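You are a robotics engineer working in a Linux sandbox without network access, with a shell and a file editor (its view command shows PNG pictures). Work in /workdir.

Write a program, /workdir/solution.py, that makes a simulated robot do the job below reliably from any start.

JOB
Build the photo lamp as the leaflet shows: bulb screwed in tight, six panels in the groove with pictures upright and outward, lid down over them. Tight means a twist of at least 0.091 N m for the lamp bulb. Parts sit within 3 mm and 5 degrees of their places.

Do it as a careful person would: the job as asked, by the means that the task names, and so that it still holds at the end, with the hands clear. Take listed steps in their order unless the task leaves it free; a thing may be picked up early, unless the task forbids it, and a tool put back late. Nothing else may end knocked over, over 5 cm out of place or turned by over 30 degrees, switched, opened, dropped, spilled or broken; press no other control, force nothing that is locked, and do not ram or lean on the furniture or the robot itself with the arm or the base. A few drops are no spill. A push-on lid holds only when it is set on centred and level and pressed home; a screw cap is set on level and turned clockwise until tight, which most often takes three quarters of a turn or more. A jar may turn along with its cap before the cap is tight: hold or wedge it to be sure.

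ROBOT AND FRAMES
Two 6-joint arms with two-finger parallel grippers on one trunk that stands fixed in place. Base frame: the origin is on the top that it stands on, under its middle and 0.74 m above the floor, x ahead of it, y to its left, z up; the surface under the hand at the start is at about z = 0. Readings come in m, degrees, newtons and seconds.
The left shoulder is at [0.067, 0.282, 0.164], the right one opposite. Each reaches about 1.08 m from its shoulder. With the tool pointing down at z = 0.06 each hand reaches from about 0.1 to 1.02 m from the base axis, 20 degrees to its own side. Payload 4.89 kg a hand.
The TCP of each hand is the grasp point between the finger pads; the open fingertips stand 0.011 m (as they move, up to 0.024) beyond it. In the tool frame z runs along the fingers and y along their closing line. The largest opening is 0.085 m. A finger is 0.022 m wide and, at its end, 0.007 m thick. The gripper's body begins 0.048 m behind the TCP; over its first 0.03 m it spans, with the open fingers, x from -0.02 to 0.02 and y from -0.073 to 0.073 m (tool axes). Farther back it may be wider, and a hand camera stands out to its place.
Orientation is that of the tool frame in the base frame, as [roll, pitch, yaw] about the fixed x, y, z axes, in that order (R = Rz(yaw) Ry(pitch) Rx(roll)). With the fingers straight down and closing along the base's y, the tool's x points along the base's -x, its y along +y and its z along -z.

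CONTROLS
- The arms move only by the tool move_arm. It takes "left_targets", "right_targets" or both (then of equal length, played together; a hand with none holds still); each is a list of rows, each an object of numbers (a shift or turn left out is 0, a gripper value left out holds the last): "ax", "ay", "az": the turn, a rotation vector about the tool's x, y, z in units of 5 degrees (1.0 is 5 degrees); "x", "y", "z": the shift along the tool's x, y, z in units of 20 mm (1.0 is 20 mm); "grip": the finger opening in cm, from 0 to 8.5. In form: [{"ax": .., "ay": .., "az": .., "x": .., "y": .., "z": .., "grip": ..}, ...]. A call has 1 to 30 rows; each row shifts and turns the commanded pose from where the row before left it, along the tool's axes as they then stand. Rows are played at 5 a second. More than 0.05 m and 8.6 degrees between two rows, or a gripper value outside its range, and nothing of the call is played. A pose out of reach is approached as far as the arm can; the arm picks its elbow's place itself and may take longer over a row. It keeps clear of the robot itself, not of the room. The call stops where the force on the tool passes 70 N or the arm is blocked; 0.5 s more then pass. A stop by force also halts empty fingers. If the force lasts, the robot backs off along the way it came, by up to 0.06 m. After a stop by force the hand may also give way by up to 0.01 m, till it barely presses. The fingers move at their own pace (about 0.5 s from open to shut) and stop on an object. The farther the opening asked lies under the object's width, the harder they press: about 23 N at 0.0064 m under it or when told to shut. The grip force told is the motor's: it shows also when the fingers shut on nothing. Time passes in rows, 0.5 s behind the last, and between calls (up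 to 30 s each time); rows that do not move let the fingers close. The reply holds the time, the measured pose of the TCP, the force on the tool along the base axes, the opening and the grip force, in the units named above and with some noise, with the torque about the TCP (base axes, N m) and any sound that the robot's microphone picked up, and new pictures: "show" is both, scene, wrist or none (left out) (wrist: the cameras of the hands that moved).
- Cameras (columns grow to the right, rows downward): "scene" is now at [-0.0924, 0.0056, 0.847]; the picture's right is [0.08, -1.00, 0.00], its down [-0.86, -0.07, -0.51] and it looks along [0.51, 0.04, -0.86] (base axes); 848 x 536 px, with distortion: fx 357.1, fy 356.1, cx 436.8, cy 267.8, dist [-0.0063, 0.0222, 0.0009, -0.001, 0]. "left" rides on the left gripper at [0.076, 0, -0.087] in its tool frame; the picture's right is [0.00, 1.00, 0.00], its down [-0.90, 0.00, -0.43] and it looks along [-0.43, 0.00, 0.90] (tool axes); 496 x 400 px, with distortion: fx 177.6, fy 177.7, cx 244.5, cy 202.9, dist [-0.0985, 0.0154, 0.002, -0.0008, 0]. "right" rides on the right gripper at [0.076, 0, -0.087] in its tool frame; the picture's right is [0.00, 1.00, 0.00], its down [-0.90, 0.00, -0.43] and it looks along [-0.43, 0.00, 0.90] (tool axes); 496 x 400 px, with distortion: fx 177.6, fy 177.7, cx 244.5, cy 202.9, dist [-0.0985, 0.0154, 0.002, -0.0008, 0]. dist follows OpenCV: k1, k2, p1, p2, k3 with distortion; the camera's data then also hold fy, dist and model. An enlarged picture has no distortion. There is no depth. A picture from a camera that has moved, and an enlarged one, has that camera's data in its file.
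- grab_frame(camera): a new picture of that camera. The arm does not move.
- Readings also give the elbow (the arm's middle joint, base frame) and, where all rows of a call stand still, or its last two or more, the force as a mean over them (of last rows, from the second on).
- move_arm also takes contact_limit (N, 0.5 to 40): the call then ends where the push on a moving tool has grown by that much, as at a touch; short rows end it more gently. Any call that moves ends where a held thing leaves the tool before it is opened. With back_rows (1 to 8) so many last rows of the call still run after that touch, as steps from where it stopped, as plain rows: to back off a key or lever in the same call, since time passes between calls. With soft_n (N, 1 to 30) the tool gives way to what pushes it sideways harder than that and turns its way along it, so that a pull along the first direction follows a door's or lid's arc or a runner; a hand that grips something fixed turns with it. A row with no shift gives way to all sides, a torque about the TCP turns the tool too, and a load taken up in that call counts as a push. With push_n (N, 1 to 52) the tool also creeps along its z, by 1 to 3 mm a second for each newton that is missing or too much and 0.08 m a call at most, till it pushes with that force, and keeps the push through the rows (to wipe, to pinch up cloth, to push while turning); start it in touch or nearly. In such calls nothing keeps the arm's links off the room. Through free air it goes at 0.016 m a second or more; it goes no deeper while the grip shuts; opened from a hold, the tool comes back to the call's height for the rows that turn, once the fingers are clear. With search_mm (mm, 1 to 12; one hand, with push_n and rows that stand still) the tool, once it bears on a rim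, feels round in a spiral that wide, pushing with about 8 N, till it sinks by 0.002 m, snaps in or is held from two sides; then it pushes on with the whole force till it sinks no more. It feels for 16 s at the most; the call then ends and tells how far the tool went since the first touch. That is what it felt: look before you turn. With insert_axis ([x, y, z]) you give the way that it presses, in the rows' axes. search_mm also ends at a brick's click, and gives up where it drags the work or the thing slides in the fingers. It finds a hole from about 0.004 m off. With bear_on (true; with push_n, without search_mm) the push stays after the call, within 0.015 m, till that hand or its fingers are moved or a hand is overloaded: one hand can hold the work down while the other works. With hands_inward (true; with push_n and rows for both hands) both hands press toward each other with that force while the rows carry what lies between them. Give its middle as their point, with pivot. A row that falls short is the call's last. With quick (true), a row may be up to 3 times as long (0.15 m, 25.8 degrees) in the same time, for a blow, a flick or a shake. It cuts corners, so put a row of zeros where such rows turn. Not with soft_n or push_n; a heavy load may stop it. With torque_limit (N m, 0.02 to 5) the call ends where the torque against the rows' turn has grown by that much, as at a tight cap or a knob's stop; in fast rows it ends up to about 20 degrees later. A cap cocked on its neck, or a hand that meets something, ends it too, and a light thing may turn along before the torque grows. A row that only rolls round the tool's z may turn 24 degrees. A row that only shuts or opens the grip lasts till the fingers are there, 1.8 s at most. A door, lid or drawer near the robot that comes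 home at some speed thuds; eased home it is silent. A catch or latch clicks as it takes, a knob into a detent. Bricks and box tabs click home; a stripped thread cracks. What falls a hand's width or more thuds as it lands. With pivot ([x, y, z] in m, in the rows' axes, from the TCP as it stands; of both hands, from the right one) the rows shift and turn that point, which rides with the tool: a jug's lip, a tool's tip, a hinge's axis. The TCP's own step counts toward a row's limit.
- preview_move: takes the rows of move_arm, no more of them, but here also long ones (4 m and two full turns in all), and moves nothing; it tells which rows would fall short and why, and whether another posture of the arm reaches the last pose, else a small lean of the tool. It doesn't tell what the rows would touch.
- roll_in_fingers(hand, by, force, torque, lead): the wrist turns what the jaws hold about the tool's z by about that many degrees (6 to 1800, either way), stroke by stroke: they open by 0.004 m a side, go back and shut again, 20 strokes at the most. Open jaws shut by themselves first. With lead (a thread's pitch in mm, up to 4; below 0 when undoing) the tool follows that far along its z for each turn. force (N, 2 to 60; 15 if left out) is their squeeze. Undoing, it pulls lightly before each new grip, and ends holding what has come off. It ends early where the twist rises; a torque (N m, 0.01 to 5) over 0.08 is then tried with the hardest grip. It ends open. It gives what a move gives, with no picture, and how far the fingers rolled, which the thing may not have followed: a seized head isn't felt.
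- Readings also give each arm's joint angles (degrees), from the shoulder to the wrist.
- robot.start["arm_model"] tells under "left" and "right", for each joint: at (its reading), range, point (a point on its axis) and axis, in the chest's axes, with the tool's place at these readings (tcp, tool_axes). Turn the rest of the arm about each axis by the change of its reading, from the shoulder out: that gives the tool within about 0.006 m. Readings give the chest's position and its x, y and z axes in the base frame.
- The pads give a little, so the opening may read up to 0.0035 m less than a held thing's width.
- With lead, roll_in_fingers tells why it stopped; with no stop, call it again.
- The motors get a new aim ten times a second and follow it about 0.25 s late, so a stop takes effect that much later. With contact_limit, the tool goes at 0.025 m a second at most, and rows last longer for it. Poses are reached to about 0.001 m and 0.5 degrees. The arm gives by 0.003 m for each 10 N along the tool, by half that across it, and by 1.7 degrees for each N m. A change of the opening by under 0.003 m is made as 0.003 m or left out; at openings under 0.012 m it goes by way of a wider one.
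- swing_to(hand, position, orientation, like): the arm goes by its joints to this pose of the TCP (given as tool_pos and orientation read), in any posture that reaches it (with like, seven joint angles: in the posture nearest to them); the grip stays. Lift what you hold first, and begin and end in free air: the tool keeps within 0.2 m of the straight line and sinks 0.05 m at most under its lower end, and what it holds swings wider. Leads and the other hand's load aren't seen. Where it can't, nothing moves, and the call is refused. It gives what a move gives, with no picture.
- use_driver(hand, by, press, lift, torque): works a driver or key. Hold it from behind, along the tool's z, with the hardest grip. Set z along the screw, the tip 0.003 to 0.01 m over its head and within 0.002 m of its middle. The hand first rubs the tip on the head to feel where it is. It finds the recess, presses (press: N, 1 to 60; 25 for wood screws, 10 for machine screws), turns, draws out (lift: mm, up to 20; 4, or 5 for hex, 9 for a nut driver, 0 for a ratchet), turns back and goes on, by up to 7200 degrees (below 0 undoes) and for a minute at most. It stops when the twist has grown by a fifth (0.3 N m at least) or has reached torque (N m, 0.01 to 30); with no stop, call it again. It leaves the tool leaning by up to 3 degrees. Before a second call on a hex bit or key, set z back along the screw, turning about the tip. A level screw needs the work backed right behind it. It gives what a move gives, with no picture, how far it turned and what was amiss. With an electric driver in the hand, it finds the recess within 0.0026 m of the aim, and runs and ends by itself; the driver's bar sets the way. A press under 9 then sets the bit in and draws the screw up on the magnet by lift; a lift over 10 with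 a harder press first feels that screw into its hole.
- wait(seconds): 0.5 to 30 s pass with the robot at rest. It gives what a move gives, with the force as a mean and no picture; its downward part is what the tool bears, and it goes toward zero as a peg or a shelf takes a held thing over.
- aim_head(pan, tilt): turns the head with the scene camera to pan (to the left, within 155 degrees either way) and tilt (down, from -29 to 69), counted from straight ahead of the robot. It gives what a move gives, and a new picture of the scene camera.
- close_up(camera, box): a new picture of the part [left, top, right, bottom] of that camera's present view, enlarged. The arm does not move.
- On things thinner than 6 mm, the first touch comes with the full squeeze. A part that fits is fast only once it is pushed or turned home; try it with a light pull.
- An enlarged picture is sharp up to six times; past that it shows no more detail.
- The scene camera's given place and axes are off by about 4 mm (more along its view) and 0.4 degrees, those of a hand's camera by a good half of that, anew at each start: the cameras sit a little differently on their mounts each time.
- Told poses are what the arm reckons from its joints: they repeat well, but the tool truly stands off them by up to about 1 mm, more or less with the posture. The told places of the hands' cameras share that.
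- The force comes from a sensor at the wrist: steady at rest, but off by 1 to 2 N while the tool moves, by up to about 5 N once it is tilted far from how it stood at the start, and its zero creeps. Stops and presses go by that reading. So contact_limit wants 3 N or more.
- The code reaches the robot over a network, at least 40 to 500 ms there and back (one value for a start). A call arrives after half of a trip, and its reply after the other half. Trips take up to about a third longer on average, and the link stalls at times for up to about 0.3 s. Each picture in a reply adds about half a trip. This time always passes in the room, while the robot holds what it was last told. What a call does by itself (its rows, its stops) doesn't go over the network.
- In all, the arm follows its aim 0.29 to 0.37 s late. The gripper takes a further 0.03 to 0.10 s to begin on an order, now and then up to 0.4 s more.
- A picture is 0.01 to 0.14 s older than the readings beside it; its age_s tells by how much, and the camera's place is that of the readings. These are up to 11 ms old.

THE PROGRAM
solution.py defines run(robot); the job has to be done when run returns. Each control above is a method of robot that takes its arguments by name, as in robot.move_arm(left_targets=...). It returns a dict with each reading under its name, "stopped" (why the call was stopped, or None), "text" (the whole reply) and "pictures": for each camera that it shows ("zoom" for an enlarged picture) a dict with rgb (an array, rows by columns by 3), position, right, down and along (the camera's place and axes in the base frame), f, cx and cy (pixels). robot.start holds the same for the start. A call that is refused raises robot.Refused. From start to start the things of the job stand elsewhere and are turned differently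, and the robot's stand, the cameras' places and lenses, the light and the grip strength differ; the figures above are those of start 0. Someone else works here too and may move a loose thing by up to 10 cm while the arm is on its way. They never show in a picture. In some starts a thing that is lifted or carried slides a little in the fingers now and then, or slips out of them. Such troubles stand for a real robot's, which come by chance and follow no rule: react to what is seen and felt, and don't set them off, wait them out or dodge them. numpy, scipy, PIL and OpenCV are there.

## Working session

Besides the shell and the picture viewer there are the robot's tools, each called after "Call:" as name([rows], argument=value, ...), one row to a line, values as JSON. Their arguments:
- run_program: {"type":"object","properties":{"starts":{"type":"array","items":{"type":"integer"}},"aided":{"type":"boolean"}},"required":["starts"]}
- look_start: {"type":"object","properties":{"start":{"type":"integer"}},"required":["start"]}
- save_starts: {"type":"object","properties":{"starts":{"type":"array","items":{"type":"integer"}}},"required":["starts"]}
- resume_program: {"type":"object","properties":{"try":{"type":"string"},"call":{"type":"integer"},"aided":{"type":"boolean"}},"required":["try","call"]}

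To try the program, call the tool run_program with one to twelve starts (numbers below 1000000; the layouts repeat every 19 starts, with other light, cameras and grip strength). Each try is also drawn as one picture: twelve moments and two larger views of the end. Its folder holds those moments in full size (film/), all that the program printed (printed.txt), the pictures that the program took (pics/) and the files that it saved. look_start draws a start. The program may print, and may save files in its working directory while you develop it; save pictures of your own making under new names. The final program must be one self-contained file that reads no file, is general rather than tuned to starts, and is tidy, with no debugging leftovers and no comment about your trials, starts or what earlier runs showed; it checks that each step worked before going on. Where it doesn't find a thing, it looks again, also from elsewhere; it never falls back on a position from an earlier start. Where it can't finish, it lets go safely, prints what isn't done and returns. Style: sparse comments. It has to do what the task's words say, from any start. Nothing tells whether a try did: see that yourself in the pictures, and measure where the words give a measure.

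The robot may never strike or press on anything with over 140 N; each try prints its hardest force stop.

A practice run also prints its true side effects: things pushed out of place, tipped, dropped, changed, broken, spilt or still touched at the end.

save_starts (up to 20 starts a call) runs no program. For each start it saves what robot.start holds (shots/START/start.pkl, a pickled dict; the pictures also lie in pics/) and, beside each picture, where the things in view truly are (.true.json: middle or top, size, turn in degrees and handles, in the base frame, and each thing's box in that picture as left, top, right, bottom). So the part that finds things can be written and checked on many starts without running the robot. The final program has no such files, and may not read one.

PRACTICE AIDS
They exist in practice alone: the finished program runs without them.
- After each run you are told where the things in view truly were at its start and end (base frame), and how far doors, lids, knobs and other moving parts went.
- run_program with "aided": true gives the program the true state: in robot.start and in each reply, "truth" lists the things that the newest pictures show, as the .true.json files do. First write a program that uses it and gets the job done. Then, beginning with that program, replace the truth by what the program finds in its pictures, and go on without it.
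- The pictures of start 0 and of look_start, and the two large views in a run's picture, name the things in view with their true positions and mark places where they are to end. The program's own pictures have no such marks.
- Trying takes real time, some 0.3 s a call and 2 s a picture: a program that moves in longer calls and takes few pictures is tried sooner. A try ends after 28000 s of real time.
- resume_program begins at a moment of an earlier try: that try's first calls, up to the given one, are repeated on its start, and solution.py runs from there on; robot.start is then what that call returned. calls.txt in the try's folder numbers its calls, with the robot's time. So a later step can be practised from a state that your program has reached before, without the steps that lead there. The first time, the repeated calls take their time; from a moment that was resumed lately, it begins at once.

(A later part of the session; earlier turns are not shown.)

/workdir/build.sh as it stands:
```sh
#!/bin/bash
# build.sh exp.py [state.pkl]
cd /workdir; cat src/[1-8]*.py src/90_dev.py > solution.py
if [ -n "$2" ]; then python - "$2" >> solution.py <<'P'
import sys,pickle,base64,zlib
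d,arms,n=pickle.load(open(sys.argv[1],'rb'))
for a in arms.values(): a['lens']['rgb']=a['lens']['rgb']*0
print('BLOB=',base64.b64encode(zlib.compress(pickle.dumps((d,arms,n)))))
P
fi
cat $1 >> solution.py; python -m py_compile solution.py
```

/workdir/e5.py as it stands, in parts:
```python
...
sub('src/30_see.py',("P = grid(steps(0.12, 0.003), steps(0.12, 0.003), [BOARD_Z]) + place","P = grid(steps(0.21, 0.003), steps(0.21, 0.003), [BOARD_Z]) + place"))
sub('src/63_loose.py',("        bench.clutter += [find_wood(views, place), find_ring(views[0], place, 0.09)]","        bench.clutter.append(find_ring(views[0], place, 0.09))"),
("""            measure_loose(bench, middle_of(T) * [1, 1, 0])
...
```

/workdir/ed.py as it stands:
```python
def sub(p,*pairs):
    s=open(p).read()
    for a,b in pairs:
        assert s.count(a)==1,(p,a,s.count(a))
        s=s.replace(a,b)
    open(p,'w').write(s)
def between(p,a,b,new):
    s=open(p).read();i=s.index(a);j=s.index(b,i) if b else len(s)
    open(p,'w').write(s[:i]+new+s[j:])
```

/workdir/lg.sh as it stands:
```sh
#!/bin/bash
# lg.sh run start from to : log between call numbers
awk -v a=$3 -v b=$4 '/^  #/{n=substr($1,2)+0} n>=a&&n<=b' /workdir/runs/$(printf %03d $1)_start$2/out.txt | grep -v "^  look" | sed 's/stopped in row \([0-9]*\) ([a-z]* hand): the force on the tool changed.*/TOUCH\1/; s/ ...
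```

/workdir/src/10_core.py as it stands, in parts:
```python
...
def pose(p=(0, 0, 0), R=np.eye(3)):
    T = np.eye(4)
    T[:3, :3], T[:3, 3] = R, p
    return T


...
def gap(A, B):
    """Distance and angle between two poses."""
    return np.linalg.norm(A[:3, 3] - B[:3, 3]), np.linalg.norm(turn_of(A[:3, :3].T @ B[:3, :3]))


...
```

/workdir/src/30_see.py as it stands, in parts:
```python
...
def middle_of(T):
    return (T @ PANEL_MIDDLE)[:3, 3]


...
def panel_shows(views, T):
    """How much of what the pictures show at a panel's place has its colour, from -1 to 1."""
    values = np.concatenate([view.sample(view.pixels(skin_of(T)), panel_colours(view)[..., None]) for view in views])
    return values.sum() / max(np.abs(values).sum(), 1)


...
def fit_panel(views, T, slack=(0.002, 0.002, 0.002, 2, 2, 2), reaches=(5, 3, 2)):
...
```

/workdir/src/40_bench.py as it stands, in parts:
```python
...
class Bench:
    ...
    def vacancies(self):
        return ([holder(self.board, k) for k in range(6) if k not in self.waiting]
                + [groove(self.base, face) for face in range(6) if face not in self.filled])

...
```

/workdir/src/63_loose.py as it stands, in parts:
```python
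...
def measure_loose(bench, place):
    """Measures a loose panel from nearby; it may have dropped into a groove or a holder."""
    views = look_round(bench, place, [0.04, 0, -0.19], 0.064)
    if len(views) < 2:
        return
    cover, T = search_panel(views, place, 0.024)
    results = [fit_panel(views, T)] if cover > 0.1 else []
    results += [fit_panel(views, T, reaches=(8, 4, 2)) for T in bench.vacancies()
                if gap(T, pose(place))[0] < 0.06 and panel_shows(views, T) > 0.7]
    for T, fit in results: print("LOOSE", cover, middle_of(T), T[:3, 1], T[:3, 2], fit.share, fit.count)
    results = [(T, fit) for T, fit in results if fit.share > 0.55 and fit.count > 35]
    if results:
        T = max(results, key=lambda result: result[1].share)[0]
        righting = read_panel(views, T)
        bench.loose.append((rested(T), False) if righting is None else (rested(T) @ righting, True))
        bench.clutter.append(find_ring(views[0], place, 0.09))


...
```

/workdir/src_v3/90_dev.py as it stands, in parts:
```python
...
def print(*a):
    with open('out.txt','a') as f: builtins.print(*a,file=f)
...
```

```bash
cd /workdir && cat src/70_lid.py src/80_run.py src/90_dev.py full.py drop.py s2.sh sum.sh
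```

```text
# ---------------------------------------------------------------- the lid

# Tool poses in the lid's axes, the upright ones first.
LID_GRASPS = [downward(0.0215 * Z, yaw) @ pose(R=turn(tilt * Y)) @ pose(-(0.016 + 0.0001 * abs(tilt)) * Z)
              for tilt in (0, 10, -10, 18, -18, 26, -26, 34, -34) for yaw in range(0, 360, 30)]
LID_OPENING = 0.05
PANEL_TOP, LID_DEPTH = GROOVE_Z + PANEL[2], 0.008


def lid_seats(bench, arm, G):
    """The lid's places on top of the panels that the arm reaches with this grasp."""
    seats = [bench.base @ flat(0, 0, yaw, PANEL_TOP) for yaw in range(0, 360, 60)]
    return [T for T in seats if bench.fits(arm, [shifted(T @ G, z * Z) for z in (-0.01, 0.04)], 0.008)]


def locate_lid(bench):
    """Looks on the bench, then on top of the lamp."""
    for view in bench.overviews(bench.right):
        on_lamp = find_lid(view, (bench.base[:3, 3], 0.07), PANEL_TOP, 0.38)
        on_bench = find_lid(bench.mask(view, "lid"))
        bench.lid = on_lamp if on_bench is None else on_bench
        if bench.lid is not None:
            return
    raise Trouble("can't find the lid")


def plan_lid(bench):
    for arm in (bench.right, bench.left):
        for G in LID_GRASPS:
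            if bench.fits(arm, [shifted(bench.lid @ G, z * Z) for z in (0, 0.06, 0.12)]) and lid_seats(bench, arm, G):
                return arm, G
    raise Trouble("the lid is out of reach")


def pick_lid(bench):
    arm, G = plan_lid(bench)
    views = []
    for height in (0.12, 0.06):
        bench.go(arm, shifted(bench.lid @ G, height * Z), LID_OPENING)
        views.append(bench.look(arm, lid_hull(bench.lid)))
        guesses = [shifted(bench.lid, shift) for shift in grid(steps(0.008, 0.008), steps(0.008, 0.008), [0.0])]
        T, fit = max((fit_lid(views, T, reaches=(20, 10, 4, 2)) for T in guesses), key=lambda result: result[1].share)
        print("lid", fit.x, fit.share, T[:3, 3], T[:3, 2])
        if fit_lid(views[-1:], T, (0.001, 0.001, 0.001, 1, 1, 1), (4, 2))[1].share < 0.55:
            bench.lid = None
            raise Trouble("the lid has moved")
        bench.lid = T
    grasp = bench.lid @ G
    arm.move(backed(grasp, 0.03))
    if arm.feel(grasp) and gap(arm.tool, grasp)[0] > 0.004:
        raise Trouble("something is in the way of the fingers at the lid")
    arm.close_on("lid", bench.lid, 2 * KNOB_R)
    bench.lid = None
    arm.play(route(arm.aim, shifted(arm.aim, 0.03 * Z), step=0.01) + route(shifted(arm.aim, 0.03 * Z), shifted(arm.aim, 0.13 * Z), step=0.02))
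    see_held_lid(bench, arm)
    return arm


def see_held_lid(bench, arm):
    view = bench.look(arm, lid_hull(arm.thing), past=("load", "panels", "bulb"))
    arm.accept(fit_lid([view], T, (0.002, 0.002, 0.002, 2, 2, 2), (20, 10, 4, 2)) for T in arm.slides())


def seat_lid(bench, arm, leans):
    """Lowers the lid over the panels; tells whether it went down."""
    normals = np.array([groove(bench.base, face)[:3, 1] for face in range(6)])
    shifts = grid(steps(0.002, 0.0002), steps(0.002, 0.0002), [0.0])
    shift = shifts[((shifts @ normals.T - leans) ** 4).sum(1).argmin()]
    seat = min(lid_seats(bench, arm, inv(arm.held)), key=lambda T: gap(T, arm.aim @ arm.held)[1])

    def tool_for(height, offset=np.zeros(3)):
        return shifted(seat, offset + height * Z) @ inv(arm.held)

    def depth():
        return PANEL_TOP - arm.thing[2, 3]

    bench.go(arm, tool_for(0.035))
    for offset in [shift, *(shift + 0.0015 * normals[[0, 2, 4]])]:
        see_held_lid(bench, arm)
        if not any(arm.feel(tool_for(height, offset), 5.0, step) for height, step in ((0.008, 0.003), (0.003, 0.002), (-0.013, 0.001))):
            break
        print("lid depth", depth() * 1000, (inv(seat) @ arm.thing)[:2, 3] * 1000)
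        if depth() > LID_DEPTH - 0.0025:
            arm.settle(tool_for(0.002 - LID_DEPTH), 0.001)
            arm.feel(shifted(arm.tool, -0.008 * Z), 12.0, 0.001)
            print("pressed", depth() * 1000, (inv(seat) @ arm.thing)[:2, 3] * 1000)
            return True
        arm.move(tool_for(0.02), step=0.005)
    arm.move(tool_for(0.04), step=0.005)
    return False


def check_lid(bench, arm):
    """Measures the lid against the base in the same pictures: it has to lie level and fully down. Gives its offset."""
    seat, views = same_way(bench.base @ pose((PANEL_TOP - LID_DEPTH) * Z), bench.lid, 60), []
    for swing in (0, 120, 120):
        with suppress(Blocked):
            bench.go(arm, bench.stand(arm, bench.base[:3, 3], [0.055, 0, -0.19], swing), 0.085)
            view = bench.look(arm, base_hull(bench.base, 0.13))
            view.hidden.append(lid_hull(bench.lid))
            B, fit = fit_base(view, bench.base, bench.filled)
            print("under lid", (B - bench.base)[:2, 3] * 1000, fit.share, fit.count)
            if fit.share > 0.5:
                view.told = bench.base @ inv(B) @ view.told
                view.remount(arm.mount)
            view.hidden = []
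            views.append(view)
    bench.lid, fit = fit_lid(views, bench.lid, reaches=(10, 4, 2))
    off = (bench.lid - seat)[:3, 3]
    print("LID CHECK", off * 1000, turn_of((inv(seat) @ bench.lid)[:3, :3]), fit.share)
    if fit.share < 0.35 or abs(off[2]) > 0.0028 or gap(seat, bench.lid)[1] > 4:
        raise Trouble("the lid does not sit right")
    return off * [1, 1, 0]


def centre_lid(bench, arm):
    """The panels let the lid sway a little, so it is shifted by its knob till it stays over the base."""
    for allowed in (0.0012, 0.0015, 0.002, 0.0025, 0.0028):
        bench.lid, grasp = arm.thing, arm.tool
        arm.let_go(LID_OPENING)
        arm.move(backed(arm.aim, 0.05), step=0.01)
        off = check_lid(bench, arm)
        if np.linalg.norm(off) < allowed:
            return
        bench.go(arm, backed(grasp, 0.05), LID_OPENING)
        arm.settle(backed(grasp, 0.025))
        if arm.feel(grasp) and gap(arm.tool, grasp)[0] > 0.004:
            raise Trouble("something is in the way of the fingers at the lid")
        arm.close_on("lid", bench.lid, 2 * KNOB_R)
        arm.settle(shifted(grasp, -off), 0.0005)
    raise Trouble("the lid does not stay centred")


def fit_the_lid(bench):
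    arm = bench.carrier()
    if arm is None:
        locate_lid(bench)
        if bench.lid[2, 3] > PANEL_TOP / 2:
            arm = pick_lid(bench)
    leans = right_the_panels(bench, bench.other(arm) if arm else plan_lid(bench)[0])
    arm = arm or pick_lid(bench)
    if not seat_lid(bench, arm, leans):
        raise Trouble("the lid does not go down over the panels")
    centre_lid(bench, arm)
    bench.closed = True


# ---------------------------------------------------------------- the job

def get_ready(bench):
    bench.survey()
    for arm in (bench.right, bench.left):
        bench.calibrate(arm)


def next_step(bench):
    """The first step of the leaflet that is still open, and what it is about."""
    if not bench.left.calibrated:
        return get_ready, "finding the parts"
    if not bench.tight:
        return fit_the_bulb, "the bulb"
    if len(bench.filled) < 6:
        return fit_a_panel, f"panel {len(bench.filled) + 1} of 6"
    return fit_the_lid, "the lid"


def draw_back(bench):
    """Takes low hands up and away from whatever went wrong."""
    for arm in (bench.left, bench.right):
        with suppress(Trouble):
            arm.rebase()
            if arm.load is None and arm.width < 0.035:
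                arm.grip(arm.width + 0.013)
            if arm.aim[2, 3] < (0.17 if arm.load else 0.19):
                arm.move(shifted(arm.aim, 0.06 * Z) if arm.load else backed(arm.aim, 0.06), step=0.012)
            elif arm.load is None and arm.aim[2, 2] > -0.9:
                arm.move(backed(arm.aim, 0.06), step=0.012)


def run(robot):
    bench = Bench(robot)
    setbacks = Counter()
    while not bench.closed:
        step, name = next_step(bench)
        try:
            step(bench)
        except Trouble as trouble:
            print(f"Trouble with {name}: {trouble}")
            bench.mishap = min(bench.left.aim[:3, 3], bench.right.aim[:3, 3], key=lambda place: place[2])
            draw_back(bench)
            setbacks[name] += 1
            if setbacks[name] == 12:
                print(f"Not done: {name}, and all that follows it in the leaflet.")
                break
    for arm in sorted((bench.left, bench.right), key=lambda arm: arm.aim[2, 3]):
        with suppress(Trouble):
            if arm.load:
                bench.set_down(arm)
            bench.park(arm)
    if bench.closed:
        print("The lamp is built.")

import pickle, builtins, os, traceback
LOG=[];CALLS=[0];NOW={}
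def print(*a):
    with open('out.txt','a') as f: builtins.print(*a,file=f)
np.set_printoptions(precision=4,suppress=True,linewidth=200,legacy='1.25')
def show(arm,tag=''):
    L=arm.readings;h=arm.name
    extra=[l[:150] for l in L['text'].split('\n') if l and not l.startswith(('left_','right_','time','chest','head pan','stops so','truth','left joints allow','right joints allow','stopped'))]
    print('  #%d'%CALLS[0],tag,h[0],'t',L['time'],L[h+'_tool_pos'],'err',np.round((arm.tool-arm.aim)[:3,3]*1000,1),np.round(turn_of(arm.tool[:3,:3]@arm.aim[:3,:3].T),1),'F',L[h+'_wrist_force'],'T',L[h+'_ft_torque'][2],'w',L[h+'_grip_width'],L[h+'_gripper_force'],(L['stopped'] or '')[:150],extra or '')
_follow,_look,_grip=Arm.follow,Bench.look,Arm.grip
def follow(self,*a,**k):
    try: return _follow(self,*a,**k)
    finally: show(self,'go')
def grip(self,*a,**k):
    r=_grip(self,*a,**k);show(self,'grip');return r
def look(self,arm,*a,**k):
    v=_look(self,arm,*a,**k)
    d=dict(v.__dict__);d['rgb']=v.rgb.astype(np.uint8);d['hand']=arm.name;d['mount']=arm.mount.copy();d['width']=arm.width;d['held']=arm.held if arm.load else None;d['tool']=arm.tool
    d['state']={k:(list(x) if isinstance(x,list) else x) for k,x in self.__dict__.items() if k not in('left','right')}
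    print('  look',len(LOG),arm.name);LOG.append(1)
    with open('views.pkl','ab') as f: pickle.dump(d,f)
    return v
Arm.follow,Bench.look,Arm.grip=follow,look,grip
class Counted:
    def __init__(s,r): s.r=r;s.start=r.start;s.Refused=r.Refused
    def __getattr__(s,n):
        f=getattr(s.r,n)
        def g(*a,**k):
            CALLS[0]+=1;return f(*a,**k)
        return g
def checkpoint(bench,tag=''):
    d={k:v for k,v in bench.__dict__.items() if k not in('left','right')}
    arms={a.name:{k:v for k,v in a.__dict__.items() if k not in('robot','readings')} for a in (bench.left,bench.right)}
    pickle.dump((d,arms,CALLS[0]),open(f'state{CALLS[0]}.pkl','wb'));print('CHECKPOINT',CALLS[0],tag)
def restore(robot,blob):
    import base64,zlib
    d,arms,n=pickle.loads(zlib.decompress(base64.b64decode(blob)));CALLS[0]=n
    b=Bench.__new__(Bench);b.__dict__.update(d);readings=dict(robot.start)
    for n,x in arms.items():
        a=Arm.__new__(Arm);a.__dict__.update(x);a.robot=robot;a.readings=readings;setattr(b,n,a)
    return b
_run,_next=run,next_step
def next_step(bench):
    NOW['b']=bench;r=_next(bench);checkpoint(bench,r[1]);return r
_back=draw_back
def draw_back(bench):
    print('FAIL',' '.join(l.strip().split(', in ')[-1] for l in traceback.format_exc().split('\n') if ', in ' in l))
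    for a in (bench.left,bench.right):
        with suppress(Trouble): bench.look(a)
    _back(bench)
def run(robot):
    robot=Counted(robot)
    if 'BLOB' in globals():
        b=restore(robot,BLOB);globals()['Bench']=lambda r:b
    try: _run(robot)
    except Exception: print('CRASH',traceback.format_exc()[-1500:])
DROP={'left':None,'done':set()};WHAT={}
def PLAN_DROPS(r): return [{'panel':(int(r.integers(0,3)),int(r.integers(3,6)))},{'bulb':(0,),'panel':(int(r.integers(0,6)),)},{'lid':(0,),'panel':(int(r.integers(0,6)),)}][r.choice([0,2,2])]
_send=Arm.send
def send(self,rows,**o):
    b=NOW.get('b')
    if not WHAT:
        DROP['rng']=r=np.random.default_rng(int(self.robot.start['pictures']['scene']['rgb'].sum())%100000)
        WHAT.update(PLAN_DROPS(r));print('FALLEN plan',WHAT)
    if self.load in WHAT and any(len(r)>1 for r in rows):
        n=len(b.filled) if self.load=='panel' else 0;key=(self.load,n)
        if n in WHAT[self.load] and key not in DROP['done']:
            if DROP['left'] is None:
                DROP['left']=DROP['rng'].integers(7,38)
            if DROP['left']<len(rows):
                i=DROP['left'];DROP['left']=None;DROP['done'].add(key)
                rows=[dict(r) for r in rows[:i+2]]+[{},{},{}];rows[i]['grip']=100*self.width+.8;rows[-1]['grip']=0
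                _send(self,rows);_send(self,[{'grip':0}]);print('FALLEN',key,self.tool[:3,3]);return 'dropped'
            DROP['left']-=len(rows)
    return _send(self,rows,**o)
Arm.send=send
_run,_next=run,next_step
def next_step(bench):
    NOW['b']=bench;r=_next(bench);checkpoint(bench,r[1]);return r
_back=draw_back
def draw_back(bench):
    print('FAIL',' '.join(l.strip().split(', in ')[-1] for l in traceback.format_exc().split('\n') if ', in ' in l))
    for a in (bench.left,bench.right):
        with suppress(Trouble): bench.look(a)
    _back(bench)
def run(robot):
    robot=Counted(robot)
    if 'BLOB' in globals():
        b=restore(robot,BLOB);globals()['Bench']=lambda r:b
    try: _run(robot)
    except Exception: print('CRASH',traceback.format_exc()[-1500:])
#!/bin/bash
r=$1; shift; for s in "$@"; do N=100 ./sum.sh $r $s | grep -v "^in\|LOOSE\|REGRIP\|PASS\|BULB\|FALLEN plan" | sed 's/Trouble with/T/; s/slipped out of the fingers/SLIP/; s/something is in the way of the fingers/INWAY/; s/^\(#[0-9]* PLAN [a-z]* [0-9.]*\).*\] /\1 /; s/^\(#[0-9]* LID CHECK [^]]*\]\).*\] /\1 /' | cut -c1-100; done
#!/bin/bash
# sum.sh run [starts] : troubles and key events
r=$(printf %03d $1); shift
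for d in $( [ $# -gt 0 ] && for s in "$@"; do echo runs/${r}_start$s; done || ls -d runs/${r}_*); do echo "== $d"
awk '/^  #/{n=$1} /^(Trouble|CRASH|Not done|The lamp|REGRIP|BULB|LID CHECK|FALLEN|LOOSE|PLAN|DRAG|PASS)/{print n,$0} /^FAIL/{sub(/FAIL run /,"");print "   in",$0}' $d/out.txt | sed 's/  */ /g; s/\([0-9]\.[0-9][0-9][0-9]\)[0-9]*/\1/g' | cut -c1-170 | uniq -f1 -c | sed 's/^ *1 //; s/^ *//' | head -${N:-22}; done
```

```bash
cd /workdir && python - <<'P'
from ed import *
sub('src/63_loose.py',('''    results = [fit_panel(views, T)] if cover > 0.1 else []
    results += [fit_panel(views, T, reaches=(8, 4, 2)) for T in bench.vacancies()
                if gap(T, pose(place))[0] < 0.06 and panel_shows(views, T) > 0.7]
    for T, fit in results: print("LOOSE", cover, middle_of(T), T[:3, 1], T[:3, 2], fit.share, fit.count)
    results = [(T, fit) for T, fit in results if fit.share > 0.55 and fit.count > 35]
''','''    results = [(*fit_panel(views, T), 0.55)] if cover > 0.1 else []
    results += [(*fit_panel(views, T, reaches=(8, 4, 2)), 0.45) for T in bench.vacancies()
                if gap(T, pose(place))[0] < 0.06 and panel_shows(views, T) > 0.7]
    for T, fit, _ in results: print("LOOSE", cover, middle_of(T), T[:3, 1], T[:3, 2], fit.share, fit.count)
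    results = [(T, fit) for T, fit, least in results if fit.share > least and fit.count > 35]
'''))
P
./build.sh full.py
```

```text
(no output)
```

Call:
run_program(starts=[73,74,75,76,77,78,79,80])

```text
start 73: the program ran to its end; ended at 670 s after 360 calls; force stops 0; side effects: none; picture: runs/039_start73/film.png
truly, at the start (base frame, m): photo lamp base middle [0.258, 0.019, 0.02], turned 165.0 degrees; photo panel middle [0.188, 0.286, 0.054], turned -94.0 degrees; photo panel middle [0.241, 0.282, 0.054], turned -94.0 degrees; photo panel middle [0.298, 0.278, 0.054], turned -94.0 degrees; photo panel middle [0.181, 0.186, 0.054], turned -94.0 degrees; photo panel middle [0.233, 0.182, 0.054], turned -94.0 degrees; photo panel middle [0.29, 0.178, 0.054], turned -94.0 degrees; photo lamp lid middle [0.285, -0.257, 0.026], turned 98.0 degrees; lamp bulb middle [0.262, -0.123, 0.022], turned -91.0 degrees; photo lamp leaflet middle [0.514, 0.02, 0.133], turned -85.0 degrees; panel board middle [0.237, 0.232, 0.012], turned -94.0 degrees
truly, at the end (base frame, m): photo lamp base middle [0.258, 0.02, 0.02], turned 165.0 degrees; photo panel middle [0.273, 0.075, 0.057], turned 165.0 degrees; photo panel middle [0.204, 0.007, 0.057], turned -75.0 degrees; photo panel middle [0.219, 0.06, 0.057], turned -135.0 degrees; photo panel middle [0.244, -0.034, 0.057], turned -15.0 degrees; photo panel middle [0.298, -0.019, 0.057], turned 45.0 degrees; photo panel middle [0.312, 0.035, 0.057], turned 105.0 degrees; photo lamp lid middle [0.258, 0.02, 0.111], turned 105.0 degrees; photo lamp leaflet middle [0.514, 0.02, 0.133], turned -85.0 degrees

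start 74: the program ran to its end; ended at 751 s after 405 calls; force stops 0; side effects: none; picture: runs/039_start74/film.png
truly, at the start (base frame, m): photo lamp base middle [0.285, -0.041, 0.02], turned 108.0 degrees; photo panel middle [0.188, 0.218, 0.054], turned -88.0 degrees; photo panel middle [0.24, 0.22, 0.054], turned -88.0 degrees; photo panel middle [0.298, 0.222, 0.054], turned -88.0 degrees; photo panel middle [0.191, 0.118, 0.054], turned -88.0 degrees; photo panel middle [0.244, 0.12, 0.054], turned -88.0 degrees; photo panel middle [0.301, 0.122, 0.054], turned -88.0 degrees; photo lamp lid middle [0.22, -0.346, 0.026], turned -23.0 degrees; lamp bulb middle [0.296, -0.221, 0.022], turned -82.0 degrees; photo lamp leaflet middle [0.507, -0.108, 0.133], turned -85.0 degrees; folded cleaning cloth middle [0.89, 0.36, 0.13], turned 180.0 degrees; lid board middle [0.258, -0.267, 0.012], turned -89.0 degrees; ultrasonic bath cord middle [1.07, 0.31, 0.141]
truly, at the end (base frame, m): photo lamp base middle [0.282, -0.043, 0.02], turned 108.0 degrees; photo panel middle [0.228, -0.06, 0.057], turned -72.0 degrees; photo panel middle [0.27, -0.098, 0.057], turned -12.0 degrees; photo panel middle [0.324, -0.08, 0.057], turned 48.0 degrees; photo panel middle [0.239, -0.006, 0.057], turned -132.0 degrees; photo panel middle [0.294, 0.012, 0.057], turned 168.0 degrees; photo lamp lid middle [0.282, -0.042, 0.111], turned -12.0 degrees; photo lamp leaflet middle [0.507, -0.108, 0.133], turned -85.0 degrees

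start 75: the program ran to its end; ended at 710 s after 356 calls; force stops 0; side effects: none; picture: runs/039_start75/film.png
truly, at the start (base frame, m): photo lamp base middle [0.327, -0.053, 0.02], turned -177.0 degrees; photo panel middle [0.228, 0.22, 0.054], turned -81.0 degrees; photo panel middle [0.28, 0.229, 0.054], turned -81.0 degrees; photo panel middle [0.337, 0.238, 0.054], turned -81.0 degrees; photo panel middle [0.244, 0.122, 0.054], turned -81.0 degrees; photo panel middle [0.296, 0.13, 0.054], turned -81.0 degrees; photo panel middle [0.353, 0.139, 0.054], turned -81.0 degrees; photo lamp lid middle [0.229, -0.353, 0.025], turned -112.0 degrees; lamp bulb middle [0.325, -0.185, 0.022], turned 174.0 degrees; photo lamp leaflet middle [0.545, -0.046, 0.133], turned -87.0 degrees; panel board middle [0.288, 0.179, 0.012], turned -81.0 degrees
truly, at the end (base frame, m): photo lamp base middle [0.33, -0.053, 0.02], turned -178.0 degrees; photo panel middle [0.332, -0.109, 0.057], turned 2.0 degrees; photo panel middle [0.38, -0.079, 0.057], turned 62.0 degrees; photo panel middle [0.377, -0.023, 0.057], turned 122.0 degrees; photo panel middle [0.282, -0.083, 0.057], turned -58.0 degrees; photo panel middle [0.28, -0.028, 0.057], turned -118.0 degrees; photo panel middle [0.327, 0.003, 0.057], turned -178.0 degrees; photo lamp lid middle [0.33, -0.053, 0.111], turned -118.0 degrees; lamp bulb middle [0.33, -0.053, 0.06], turned 131.0 degrees; photo lamp leaflet middle [0.545, -0.046, 0.133], turned -87.0 degrees

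start 76: the program ran to its end; ended at 831 s after 391 calls; force stops 0; side effects: none; picture: runs/039_start76/film.png
truly, at the start (base frame, m): photo lamp base middle [0.227, 0.008, 0.02], turned -19.0 degrees; photo panel middle [0.142, 0.278, 0.054], turned -92.0 degrees; photo panel middle [0.194, 0.276, 0.054], turned -92.0 degrees; photo panel middle [0.252, 0.274, 0.054], turned -92.0 degrees; photo panel middle [0.138, 0.178, 0.054], turned -92.0 degrees; photo panel middle [0.19, 0.176, 0.054], turned -92.0 degrees; photo panel middle [0.248, 0.174, 0.054], turned -92.0 degrees; photo lamp lid middle [0.153, -0.249, 0.026], turned -4.0 degrees; lamp bulb middle [0.142, -0.13, 0.043], turned -89.0 degrees; photo lamp leaflet middle [0.489, -0.004, 0.133], turned -83.0 degrees; folded cleaning cloth middle [0.84, 0.41, 0.13], turned 180.0 degrees; panel board middle [0.193, 0.226, 0.012], turned -92.0 degrees
truly, at the end (base frame, m): photo lamp base middle [0.223, 0.006, 0.02], turned -19.0 degrees; photo panel middle [0.206, -0.047, 0.057], turned -19.0 degrees; photo panel middle [0.168, -0.004, 0.057], turned -79.0 degrees; photo panel middle [0.187, 0.049, 0.057], turned -139.0 degrees; photo panel middle [0.241, 0.06, 0.057], turned 161.0 degrees; photo panel middle [0.278, 0.017, 0.057], turned 101.0 degrees; photo panel middle [0.26, -0.035, 0.057], turned 41.0 degrees; photo lamp lid middle [0.223, 0.007, 0.111], turned -19.0 degrees

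start 77: the program ran to its end; ended at 897 s after 396 calls; force stops 0; side effects: none; picture: runs/039_start77/film.png
truly, at the start (base frame, m): photo lamp base middle [0.271, -0.186, 0.02], turned 146.0 degrees; photo panel middle [0.189, 0.077, 0.054], turned -92.0 degrees; photo panel middle [0.242, 0.075, 0.054], turned -92.0 degrees; photo panel middle [0.299, 0.073, 0.054], turned -92.0 degrees; photo panel middle [0.186, -0.023, 0.054], turned -92.0 degrees; photo panel middle [0.238, -0.025, 0.054], turned -92.0 degrees; photo panel middle [0.295, -0.027, 0.054], turned -92.0 degrees; photo lamp lid middle [0.229, -0.521, 0.026], turned -73.0 degrees; photo lamp leaflet middle [0.495, -0.088, 0.133], turned -92.0 degrees; panel board middle [0.24, 0.025, 0.012], turned -92.0 degrees; lid board middle [0.222, -0.423, 0.012], turned -92.0 degrees
truly, at the end (base frame, m): photo lamp base middle [0.266, -0.184, 0.02], turned 146.0 degrees; photo panel middle [0.236, -0.231, 0.057], turned -34.0 degrees; photo panel middle [0.291, -0.234, 0.057], turned 26.0 degrees; photo panel middle [0.322, -0.187, 0.057], turned 86.0 degrees; photo panel middle [0.211, -0.18, 0.057], turned -94.0 degrees; photo panel middle [0.242, -0.133, 0.057], turned -154.0 degrees; photo panel middle [0.297, -0.137, 0.057], turned 146.0 degrees; photo lamp lid middle [0.266, -0.183, 0.111], turned -94.0 degrees; lamp bulb middle [0.266, -0.184, 0.06], turned 52.0 degrees; photo lamp leaflet middle [0.495, -0.088, 0.133], turned -92.0 degrees

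start 78: the program ran to its end; ended at 836 s after 417 calls; force stops 0; side effects: none; picture: runs/039_start78/film.png
truly, at the start (base frame, m): photo lamp base middle [0.29, -0.136, 0.02], turned 83.0 degrees; photo panel middle [0.174, 0.134, 0.054], turned -88.0 degrees; photo panel middle [0.226, 0.136, 0.054], turned -88.0 degrees; photo panel middle [0.284, 0.139, 0.054], turned -88.0 degrees; photo panel middle [0.178, 0.034, 0.054], turned -88.0 degrees; photo panel middle [0.23, 0.036, 0.054], turned -88.0 degrees; photo panel middle [0.288, 0.039, 0.054], turned -88.0 degrees; photo lamp lid middle [0.232, -0.482, 0.026], turned 81.0 degrees; lamp bulb middle [0.178, -0.34, 0.022], turned 52.0 degrees; photo lamp leaflet middle [0.526, -0.219, 0.133], turned -93.0 degrees; folded cleaning cloth middle [0.89, 0.26, 0.13], turned 180.0 degrees; lid board middle [0.225, -0.392, 0.012], turned -100.0 degrees
truly, at the end (base frame, m): photo lamp base middle [0.292, -0.137, 0.02], turned 81.0 degrees; photo panel middle [0.237, -0.128, 0.057], turned -99.0 degrees; photo panel middle [0.256, -0.18, 0.057], turned -39.0 degrees; photo panel middle [0.312, -0.189, 0.057], turned 21.0 degrees; photo panel middle [0.271, -0.084, 0.057], turned -159.0 degrees; photo panel middle [0.328, -0.094, 0.057], turned 141.0 degrees; photo panel middle [0.347, -0.146, 0.057], turned 81.0 degrees; photo lamp lid middle [0.292, -0.137, 0.111], turned 81.0 degrees; photo lamp leaflet middle [0.526, -0.219, 0.133], turned -93.0 degrees

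start 79: the program ran to its end; ended at 734 s after 356 calls; force stops 0; side effects: none; picture: runs/039_start79/film.png
truly, at the start (base frame, m): photo lamp base middle [0.299, -0.077, 0.02], turned -79.0 degrees; photo panel middle [0.217, 0.176, 0.054], turned -87.0 degrees; photo panel middle [0.27, 0.18, 0.054], turned -87.0 degrees; photo panel middle [0.327, 0.183, 0.054], turned -87.0 degrees; photo panel middle [0.223, 0.076, 0.054], turned -87.0 degrees; photo panel middle [0.276, 0.08, 0.054], turned -87.0 degrees; photo panel middle [0.333, 0.083, 0.054], turned -87.0 degrees; photo lamp lid middle [0.322, -0.426, 0.026], turned 25.0 degrees; lamp bulb middle [0.34, -0.248, 0.022], turned -125.0 degrees; photo lamp leaflet middle [0.559, -0.203, 0.133], turned -90.0 degrees; panel board middle [0.273, 0.13, 0.012], turned -87.0 degrees; lid board middle [0.3, -0.325, 0.012], turned -93.0 degrees; folded cleaning cloth middle [0.94, 0.31, 0.13], turned 180.0 degrees
truly, at the end (base frame, m): photo lamp base middle [0.3, -0.073, 0.02], turned -80.0 degrees; photo panel middle [0.355, -0.062, 0.057], turned 100.0 degrees; photo panel middle [0.318, -0.02, 0.057], turned 160.0 degrees; photo panel middle [0.263, -0.03, 0.057], turned -140.0 degrees; photo panel middle [0.337, -0.115, 0.057], turned 40.0 degrees; photo panel middle [0.28, -0.125, 0.057], turned -20.0 degrees; photo panel middle [0.244, -0.084, 0.057], turned -80.0 degrees; photo lamp lid middle [0.3, -0.073, 0.111], turned 41.0 degrees; photo lamp leaflet middle [0.559, -0.203, 0.133], turned -90.0 degrees

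start 80: the program ran to its end; ended at 723 s after 400 calls; force stops 0; side effects: none; picture: runs/039_start80/film.png
truly, at the start (base frame, m): photo lamp base middle [0.282, -0.043, 0.02], turned 9.0 degrees; photo panel middle [0.225, 0.204, 0.054], turned -93.0 degrees; photo panel middle [0.278, 0.201, 0.054], turned -93.0 degrees; photo panel middle [0.335, 0.199, 0.054], turned -93.0 degrees; photo panel middle [0.22, 0.104, 0.054], turned -93.0 degrees; photo panel middle [0.273, 0.101, 0.054], turned -93.0 degrees; photo panel middle [0.33, 0.099, 0.054], turned -93.0 degrees; photo lamp lid middle [0.333, -0.374, 0.025], turned 34.0 degrees; lamp bulb middle [0.29, -0.232, 0.022], turned 12.0 degrees; photo lamp leaflet middle [0.554, -0.107, 0.133], turned -93.0 degrees; panel board middle [0.275, 0.151, 0.012], turned -93.0 degrees; lid board middle [0.293, -0.279, 0.012], turned -87.0 degrees; folded cleaning cloth middle [0.94, 0.36, 0.13], turned 180.0 degrees
truly, at the end (base frame, m): photo lamp base middle [0.283, -0.043, 0.02], turned 9.0 degrees; photo panel middle [0.275, 0.012, 0.057], turned -171.0 degrees; photo panel middle [0.231, -0.023, 0.057], turned -111.0 degrees; photo panel middle [0.24, -0.079, 0.057], turned -51.0 degrees; photo panel middle [0.327, -0.007, 0.057], turned 129.0 degrees; photo panel middle [0.336, -0.063, 0.057], turned 69.0 degrees; photo panel middle [0.292, -0.099, 0.057], turned 9.0 degrees; photo lamp lid middle [0.284, -0.043, 0.111], turned 9.0 degrees; photo lamp leaflet middle [0.554, -0.107, 0.133], turned -93.0 degrees
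```

```bash
cd /workdir && ./s2.sh 39 73 74 75 76 77 78 79 80; for s in 73 74 75 76 77 78 79 80; do grep -h "^twists\|^turned" runs/039_start$s/out.txt | tail -2 | cut -c1-220; done
```

```text
== runs/039_start73
#357 LID CHECK [0.122 0.091 0.783] 0.760
#360 The lamp is built.
== runs/039_start74
#402 LID CHECK [0.631 0.837 1.097] 0.863
#405 The lamp is built.
== runs/039_start75
#353 LID CHECK [0.370 0.113 0.613] 0.601
#356 The lamp is built.
== runs/039_start76
#388 LID CHECK [-0.588 0.982 0.753 ] 0.613
#391 The lamp is built.
== runs/039_start77
#184 T panel 2 of 6: a panel does not enter the groove
#393 LID CHECK [-0.073 0.304 0.956] 0.719
#396 The lamp is built.
== runs/039_start78
#414 LID CHECK [0.265 0.131 1.150] 0.838
#417 The lamp is built.
== runs/039_start79
#353 LID CHECK [ 0.013 -0.024 0.504] 0.805
#356 The lamp is built.
== runs/039_start80
#380 LID CHECK [0.287 1.238 0.437] 0.616
#397 LID CHECK [0.645 0.195 0.388] 0.636
#400 The lamp is built.
twists [0.0, 0.0, 0.0, 0.11, 0.13, 0.14, 0.15, 0.18, 0.16, 0.17]
turned 1079.201517894172 True
twists [0.0, 0.0, 0.0, 0.12, 0.14, 0.14, 0.15, 0.14, 0.15, 0.18, 0.38]
turned 1084.0775415931255 True
twists [0.0, 0.0, 0.0, 0.07, 0.14, 0.12, 0.17, 0.18, 0.16]
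turned 1083.7354276982567 True
twists [0.0, 0.0, 0.0, 0.07, 0.11, 0.09, 0.14, 0.16, 0.17, 0.17]
turned 1078.2669842177272 True
twists [0.0, 0.0, 0.0, 0.13, 0.15, 0.15, 0.16, 0.2, 0.2]
turned 1077.433454593095 True
twists [0.0, 0.0, 0.0, 0.1, 0.11, 0.14, 0.15, 0.18, 0.18, 0.17]
turned 1077.5894298566695 True
twists [0.0, 0.0, 0.0, 0.11, 0.14, 0.16, 0.16, 0.19]
turned 1078.5881370550599 True
twists [0.0, 0.0, 0.0, 0.07, 0.11, 0.11, 0.13, 0.1, 0.16, 0.1, 0.13, 0.26]
turned 1083.049347794549 True
```

View /workdir/runs/039_start77/film.png

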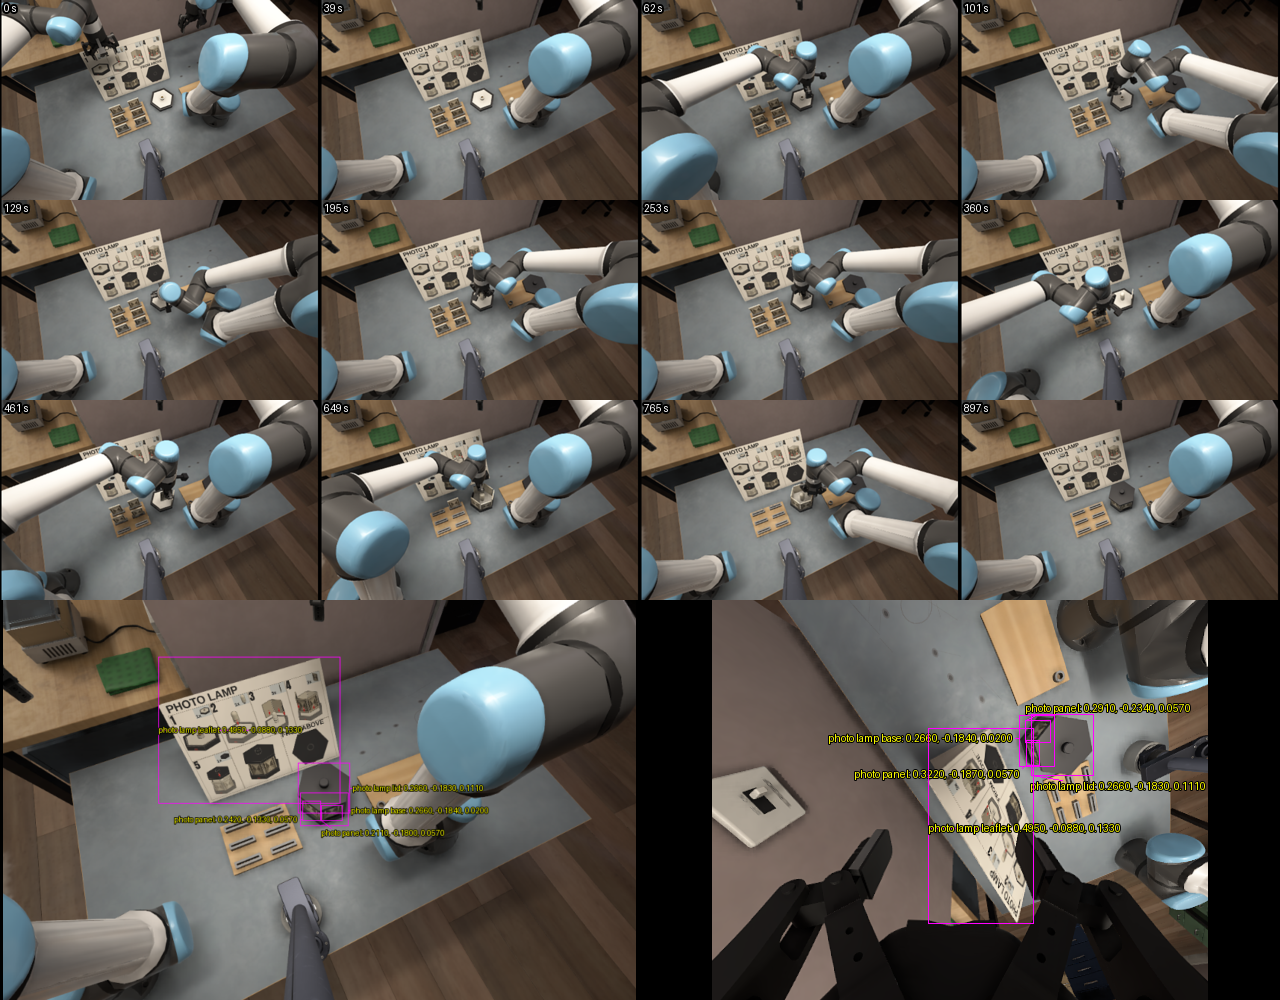

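```bash
cd /workdir && ./lg.sh 39 77 160 200 170 | head -90
```

```text
 #160 grip l [0.1831,-0.022,0.0718] err [-0.2 -0.3 0.7] [0.1 0.1 0.1] F [-0.1,-0.4,1.2] T 0.01 w 0.0039 28.9 
 #161 go l [0.1837,-0.022,0.1951] err [0.5 -0.4 1.] [0.1 0.1 0.1] F [0.0,-0.3,0.2] T 0.0 w 0.0039 29.0 
 #162 go l [0.2099,-0.0228,0.1948] err [-0.2 -0.5 0.7] [0.2 0.1 0.1] F [-1.2,-0.5,1.1] T 0.01 w 0.0039 28.7 
sideways [-0.0003 0.0525] 1.0 60
held panel 1.1364
 #165 go l [0.2134,-0.1826,0.195] err [0.4 -1. 0.1] [0. 0.3 0.2] F [0.0,1.1,-0.1] T 0.01 w 0.0039 29.6 
base [0.0661 0.1483] 26.5282 0.9144 139
 #168 go l [0.2133,-0.1811,0.1869] err [0.3 -0.3 0.4] [0.3 -0.2 -0.1] F [-0.3,0.1,1.0] T 0.02 w 0.0039 29.3 
 #169 go l [0.2134,-0.182,0.0935] err [0.6 -0.7 0.2] [0.4 0. 0.] F [0.2,-0.3,1.4] T 0.0 w 0.0039 29.3 
 #170 go l [0.2133,-0.1814,0.0902] err [0.9 -0.6 -0.3] [0.2 0.2 0.1] F [0.3,-0.5,1.1] T -0.01 w 0.0039 29.1 
 #171 go l [0.2129,-0.1818,0.0892] err [0.7 -0.9 0.6] [0.1 0.1 -0.3] F [-0.1,-2.7,1.6] T 0.07 w 0.0039 28.4 
foot [-0.3892 -0.0093 14.4816]
 #172 go l [0.2132,-0.1815,0.0836] err [0. 0. 0.] [0. 0. 0.] F [-0.6,-0.2,1.4] T 0.01 w 0.0039 29.4 TOUCH9
foot after [-0.2911 -0.1752 8.8857]
foot searched [2.2566 2.6882 8.587]
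REGRIP
 #174 go l [0.2108,-0.1795,0.1004] err [-0.8 -0.4 -2.9] [0. -0. 0.5] F [0.5,0.3,-0.4] T -0.02 w 0.0039 29.2 
 #175 go l [0.208,-0.1811,0.1001] err [-0.8 -0.3 -3.2] [0. 0.2 0.4] F [-0.5,0.3,1.1] T 0.01 w 0.0039 28.9 
 #176 go l [0.208,-0.1812,0.0953] err [0. 0. 0.] [0. 0. 0.] F [-0.8,0.0,1.3] T 0.01 w 0.0039 29.2 TOUCH3
stands 7.8248 [-0.0765 0.1319 8.5822]
 #177 grip l [0.208,-0.1812,0.0952] err [-0. 0. -0.1] [0. 0. 0.] F [-0.8,0.0,1.0] T 0.01 w 0.0099 0.1 
 #178 go l [0.2086,-0.1805,0.0878] err [0.6 0.7 0.2] [0. 0.1 -0.] F [-0.4,-0.1,0.8] T 0.02 w 0.0099 0.1 
 #179 grip l [0.2086,-0.1805,0.0879] err [0.6 0.7 0.3] [0. 0.1 -0.] F [-0.6,0.0,1.5] T 0.02 w 0.0039 29.2 
 #180 go l [0.2086,-0.1803,0.0957] err [0.6 0.9 0.1] [0. 0. 0.] F [-0.1,0.3,0.6] T 0.0 w 0.0039 29.5 
held panel -1.3812
 #183 go l [0.2122,-0.1824,0.0958] err [-0.8 0.4 -0.] [0.1 0.4 -0.2] F [-3.7,1.6,1.6] T -0.1 w 0.0039 28.5 
 #184 go l [0.2145,-0.1822,0.0945] err [0.1 0. -0.6] [0.2 -0.3 0.3] F [-1.0,-0.1,0.1] T 0.0 w 0.0039 29.4 
foot [-0.0273 -1.7572 18.4588]
foot after [-0.0273 -1.7572 18.4588]
Trouble with panel 2 of 6: a panel does not enter the groove
FAIL run fit_a_panel seat_panel
 #189 go l [0.2143,-0.1818,0.1552] err [-0.1 0.3 0.1] [0.1 -0.3 0.3] F [-0.5,0.3,0.3] T 0.0 w 0.0039 28.6 
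CHECKPOINT 189 panel 2 of 6
 #190 go l [0.2998,-0.0497,0.1799] err [-0.1 0.4 0.4] [0.3 -0.1 0.2] F [-1.5,1.0,-0.4] T 0.15 w 0.0039 28.9 
 #191 go r [0.3003,-0.1552,0.2185] err [0.2 0.4 0.4] [-0. -0.1 0.2] F [0.6,-0.5,-1.4] T 0.05 w 0.0851 0.0 
held panel [0.0081 -0.5357 2.1922] [-0.2479 -0.0518 0.327] 0.8289 63
reading -0.03 4.0 -0.01
reading 0.01 4.0 0.95
 #196 go r [0.5001,-0.2904,0.4398] err [-0.1 0. -0.] [0.2 -0.1 -0.] F [-0.2,0.3,-0.2] T 0.0 w 0.0851 0.0 
 #197 go l [0.2134,-0.1817,0.1946] err [-0.4 0.4 0.6] [0.3 -0.3 0.1] F [0.2,-0.1,0.5] T 0.01 w 0.0039 29.3 
base [-2.722 0.9941] 24.8881 0.9638 160
 #200 go l [0.2104,-0.1789,0.194] err [-0.1 0.4 0.1] [0.2 -0.3 0.2] F [0.1,-0.7,0.2] T 0.01 w 0.0039 28.6 
base [0.0516 0.0936] 24.8553 0.8684 132
```

```bash
cd /workdir && python - <<'P'
import glob,re,numpy as np
vals=[]
for f in sorted(glob.glob('runs/0[23]*_*/out.txt')):
    if int(f[5:8])<27: continue
    for l in open(f):
        if l.startswith('LEANS'):
            a=re.findall(r'\[([^\]]*)\]',l)
            c=np.array(a[1].split(),float);ln=np.array(a[0].split(),float)
            vals.append((c.min(),f[5:-8],c,ln))
vals.sort(key=lambda v:v[0])
print(len(vals))
for v in vals[:14]: print(v[1],v[2],v[3])
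print(np.percentile([v[0] for v in vals],[5,25,50,75]))
P
cat dev.py | head -60
```

```text
331
029_start46 [0.1 0.1 0.1 0.1 0.1 0. ] [ 0.2 -0.3 -3.1 -2.6  2.3  4.8]
029_start46 [0.1 0.1 0.1 0.1 0.1 0. ] [ 0.  -0.3 -0.2  2.2 -3.5 -1.6]
031_start52 [0.5 0.4 0.1 0.  0.3 0.6] [-0.8 -2.5  1.2 -2.2 -0.2 -0.4]
031_start52 [0.5 0.4 0.1 0.  0.4 0.6] [-0.9  0.9  1.1  0.2 -0.3 -0.6]
031_start60 [0.7 0.5 0.3 0.  0.5 0.7] [-4.1 -3.8  2.6  4.5  2.2  0. ]
027_start15 [0.8 0.5 0.3 0.1 0.3 0.6] [ 1.8 -0.6 -0.4  0.2  1.9 -0.2]
027_start20 [0.6 0.5 0.6 0.1 0.5 0.7] [-0.2  0.2  0.1  2.2 -0.4 -0.4]
027_start22 [0.8 0.6 0.4 0.1 0.5 0.7] [ 0.  -0.1  0.   0.1 -4.8  0.1]
027_start36 [0.7 0.4 0.1 0.2 0.3 0.6] [-0.3  1.5  0.  -1.5  0.4  1.4]
027_start37 [1.1 0.6 0.1 0.2 0.5 0.8] [-1.5  1.4 -0.6 -0.1  0.3  0.3]
027_start37 [1.1 0.6 0.1 0.1 0.6 0.8] [ 2.   1.2 -0.6 -0.1  0.3  0.3]
028_start5 [0.7 0.4 0.1 0.6 0.4 0.5] [-0.6 -1.2 -0.7  2.8  0.4  0.2]
028_start5 [0.7 0.4 0.1 0.6 0.4 0.5] [-0.6 -0.8  0.  -1.6  0.2 -0.1]
029_start46 [0.2 0.2 0.1 0.1 0.2 0.3] [-0.2  4.4  4.4  3.3 -4.   4.5]
[0.1 0.3 0.4 0.5]
import pickle,glob,sys
for f in sorted(glob.glob('/workdir/src/[1-8]*.py')): exec(compile(open(f).read(),f,'exec'))
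np.set_printoptions(precision=4,suppress=True,linewidth=200,legacy='1.25')
def load(run,start='*'):
    d=glob.glob(f'/workdir/runs/{int(run):03d}_start{start}')[0]
    out=[]
    with open(d+'/views.pkl','rb') as f:
        while True:
            try: s=pickle.load(f)
            except EOFError: break
            v=View.__new__(View);v.own=[];v.__dict__.update(s);v.rgb=v.rgb.astype(np.float32);out.append(v)
    return out
def draw(v,pts=(),scale=2,hid=False,gain=1):
    im=cv2.resize(np.clip(v.rgb*gain,0,255).astype(np.uint8),None,fx=scale,fy=scale,interpolation=cv2.INTER_CUBIC)
    if hid:
        m=cv2.resize(v.cover(v.own+v.hidden),None,fx=scale,fy=scale,interpolation=cv2.INTER_NEAREST)>0
        im[m]=im[m]*0.7+np.array([0,0,70])
    for P,col in pts:
        if len(P):
          for u in (v.pixels(np.asarray(P)[:,:3])+.5)*scale-.5: cv2.circle(im,(int(np.clip(u[0],-9e3,9e3)*16),int(np.clip(u[1],-9e3,9e3)*16)),20,col,-1,cv2.LINE_AA,4)
    return im
def fitpts(f,E,i=0):
    return [(E[f.good[i]],(0,255,0)),(E[f.seen[i]&~f.good[i]],(255,0,0))]
def sheet(ims,cols,out='/workdir/m1.png'):
    w=max(i.shape[1] for i in ims);h=max(i.shape[0] for i in ims)
    W=np.zeros((h*((len(ims)+cols-1)//cols),w*cols,3),np.uint8)
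    for k,i in enumerate(ims): W[(k//cols)*h:(k//cols)*h+i.shape[0],(k%cols)*w:(k%cols)*w+i.shape[1]]=i
    cv2.imwrite(out,W[...,::-1])
def plot(x,y,marks=(),top=.08,w=1200,h=120):
    im=np.full((h,w,3),255,np.uint8);u=(x-x[0])/(x[-1]-x[0])*(w-1);v=h-1-np.clip(y/top,0,1)*(h-2)
    cv2.polylines(im,[np.c_[u,v].astype(np.int32)],False,(0,0,0))
    for m in marks: cv2.circle(im,(int(u[m]),int(v[m])),4,(255,0,0),-1)
    return im
```

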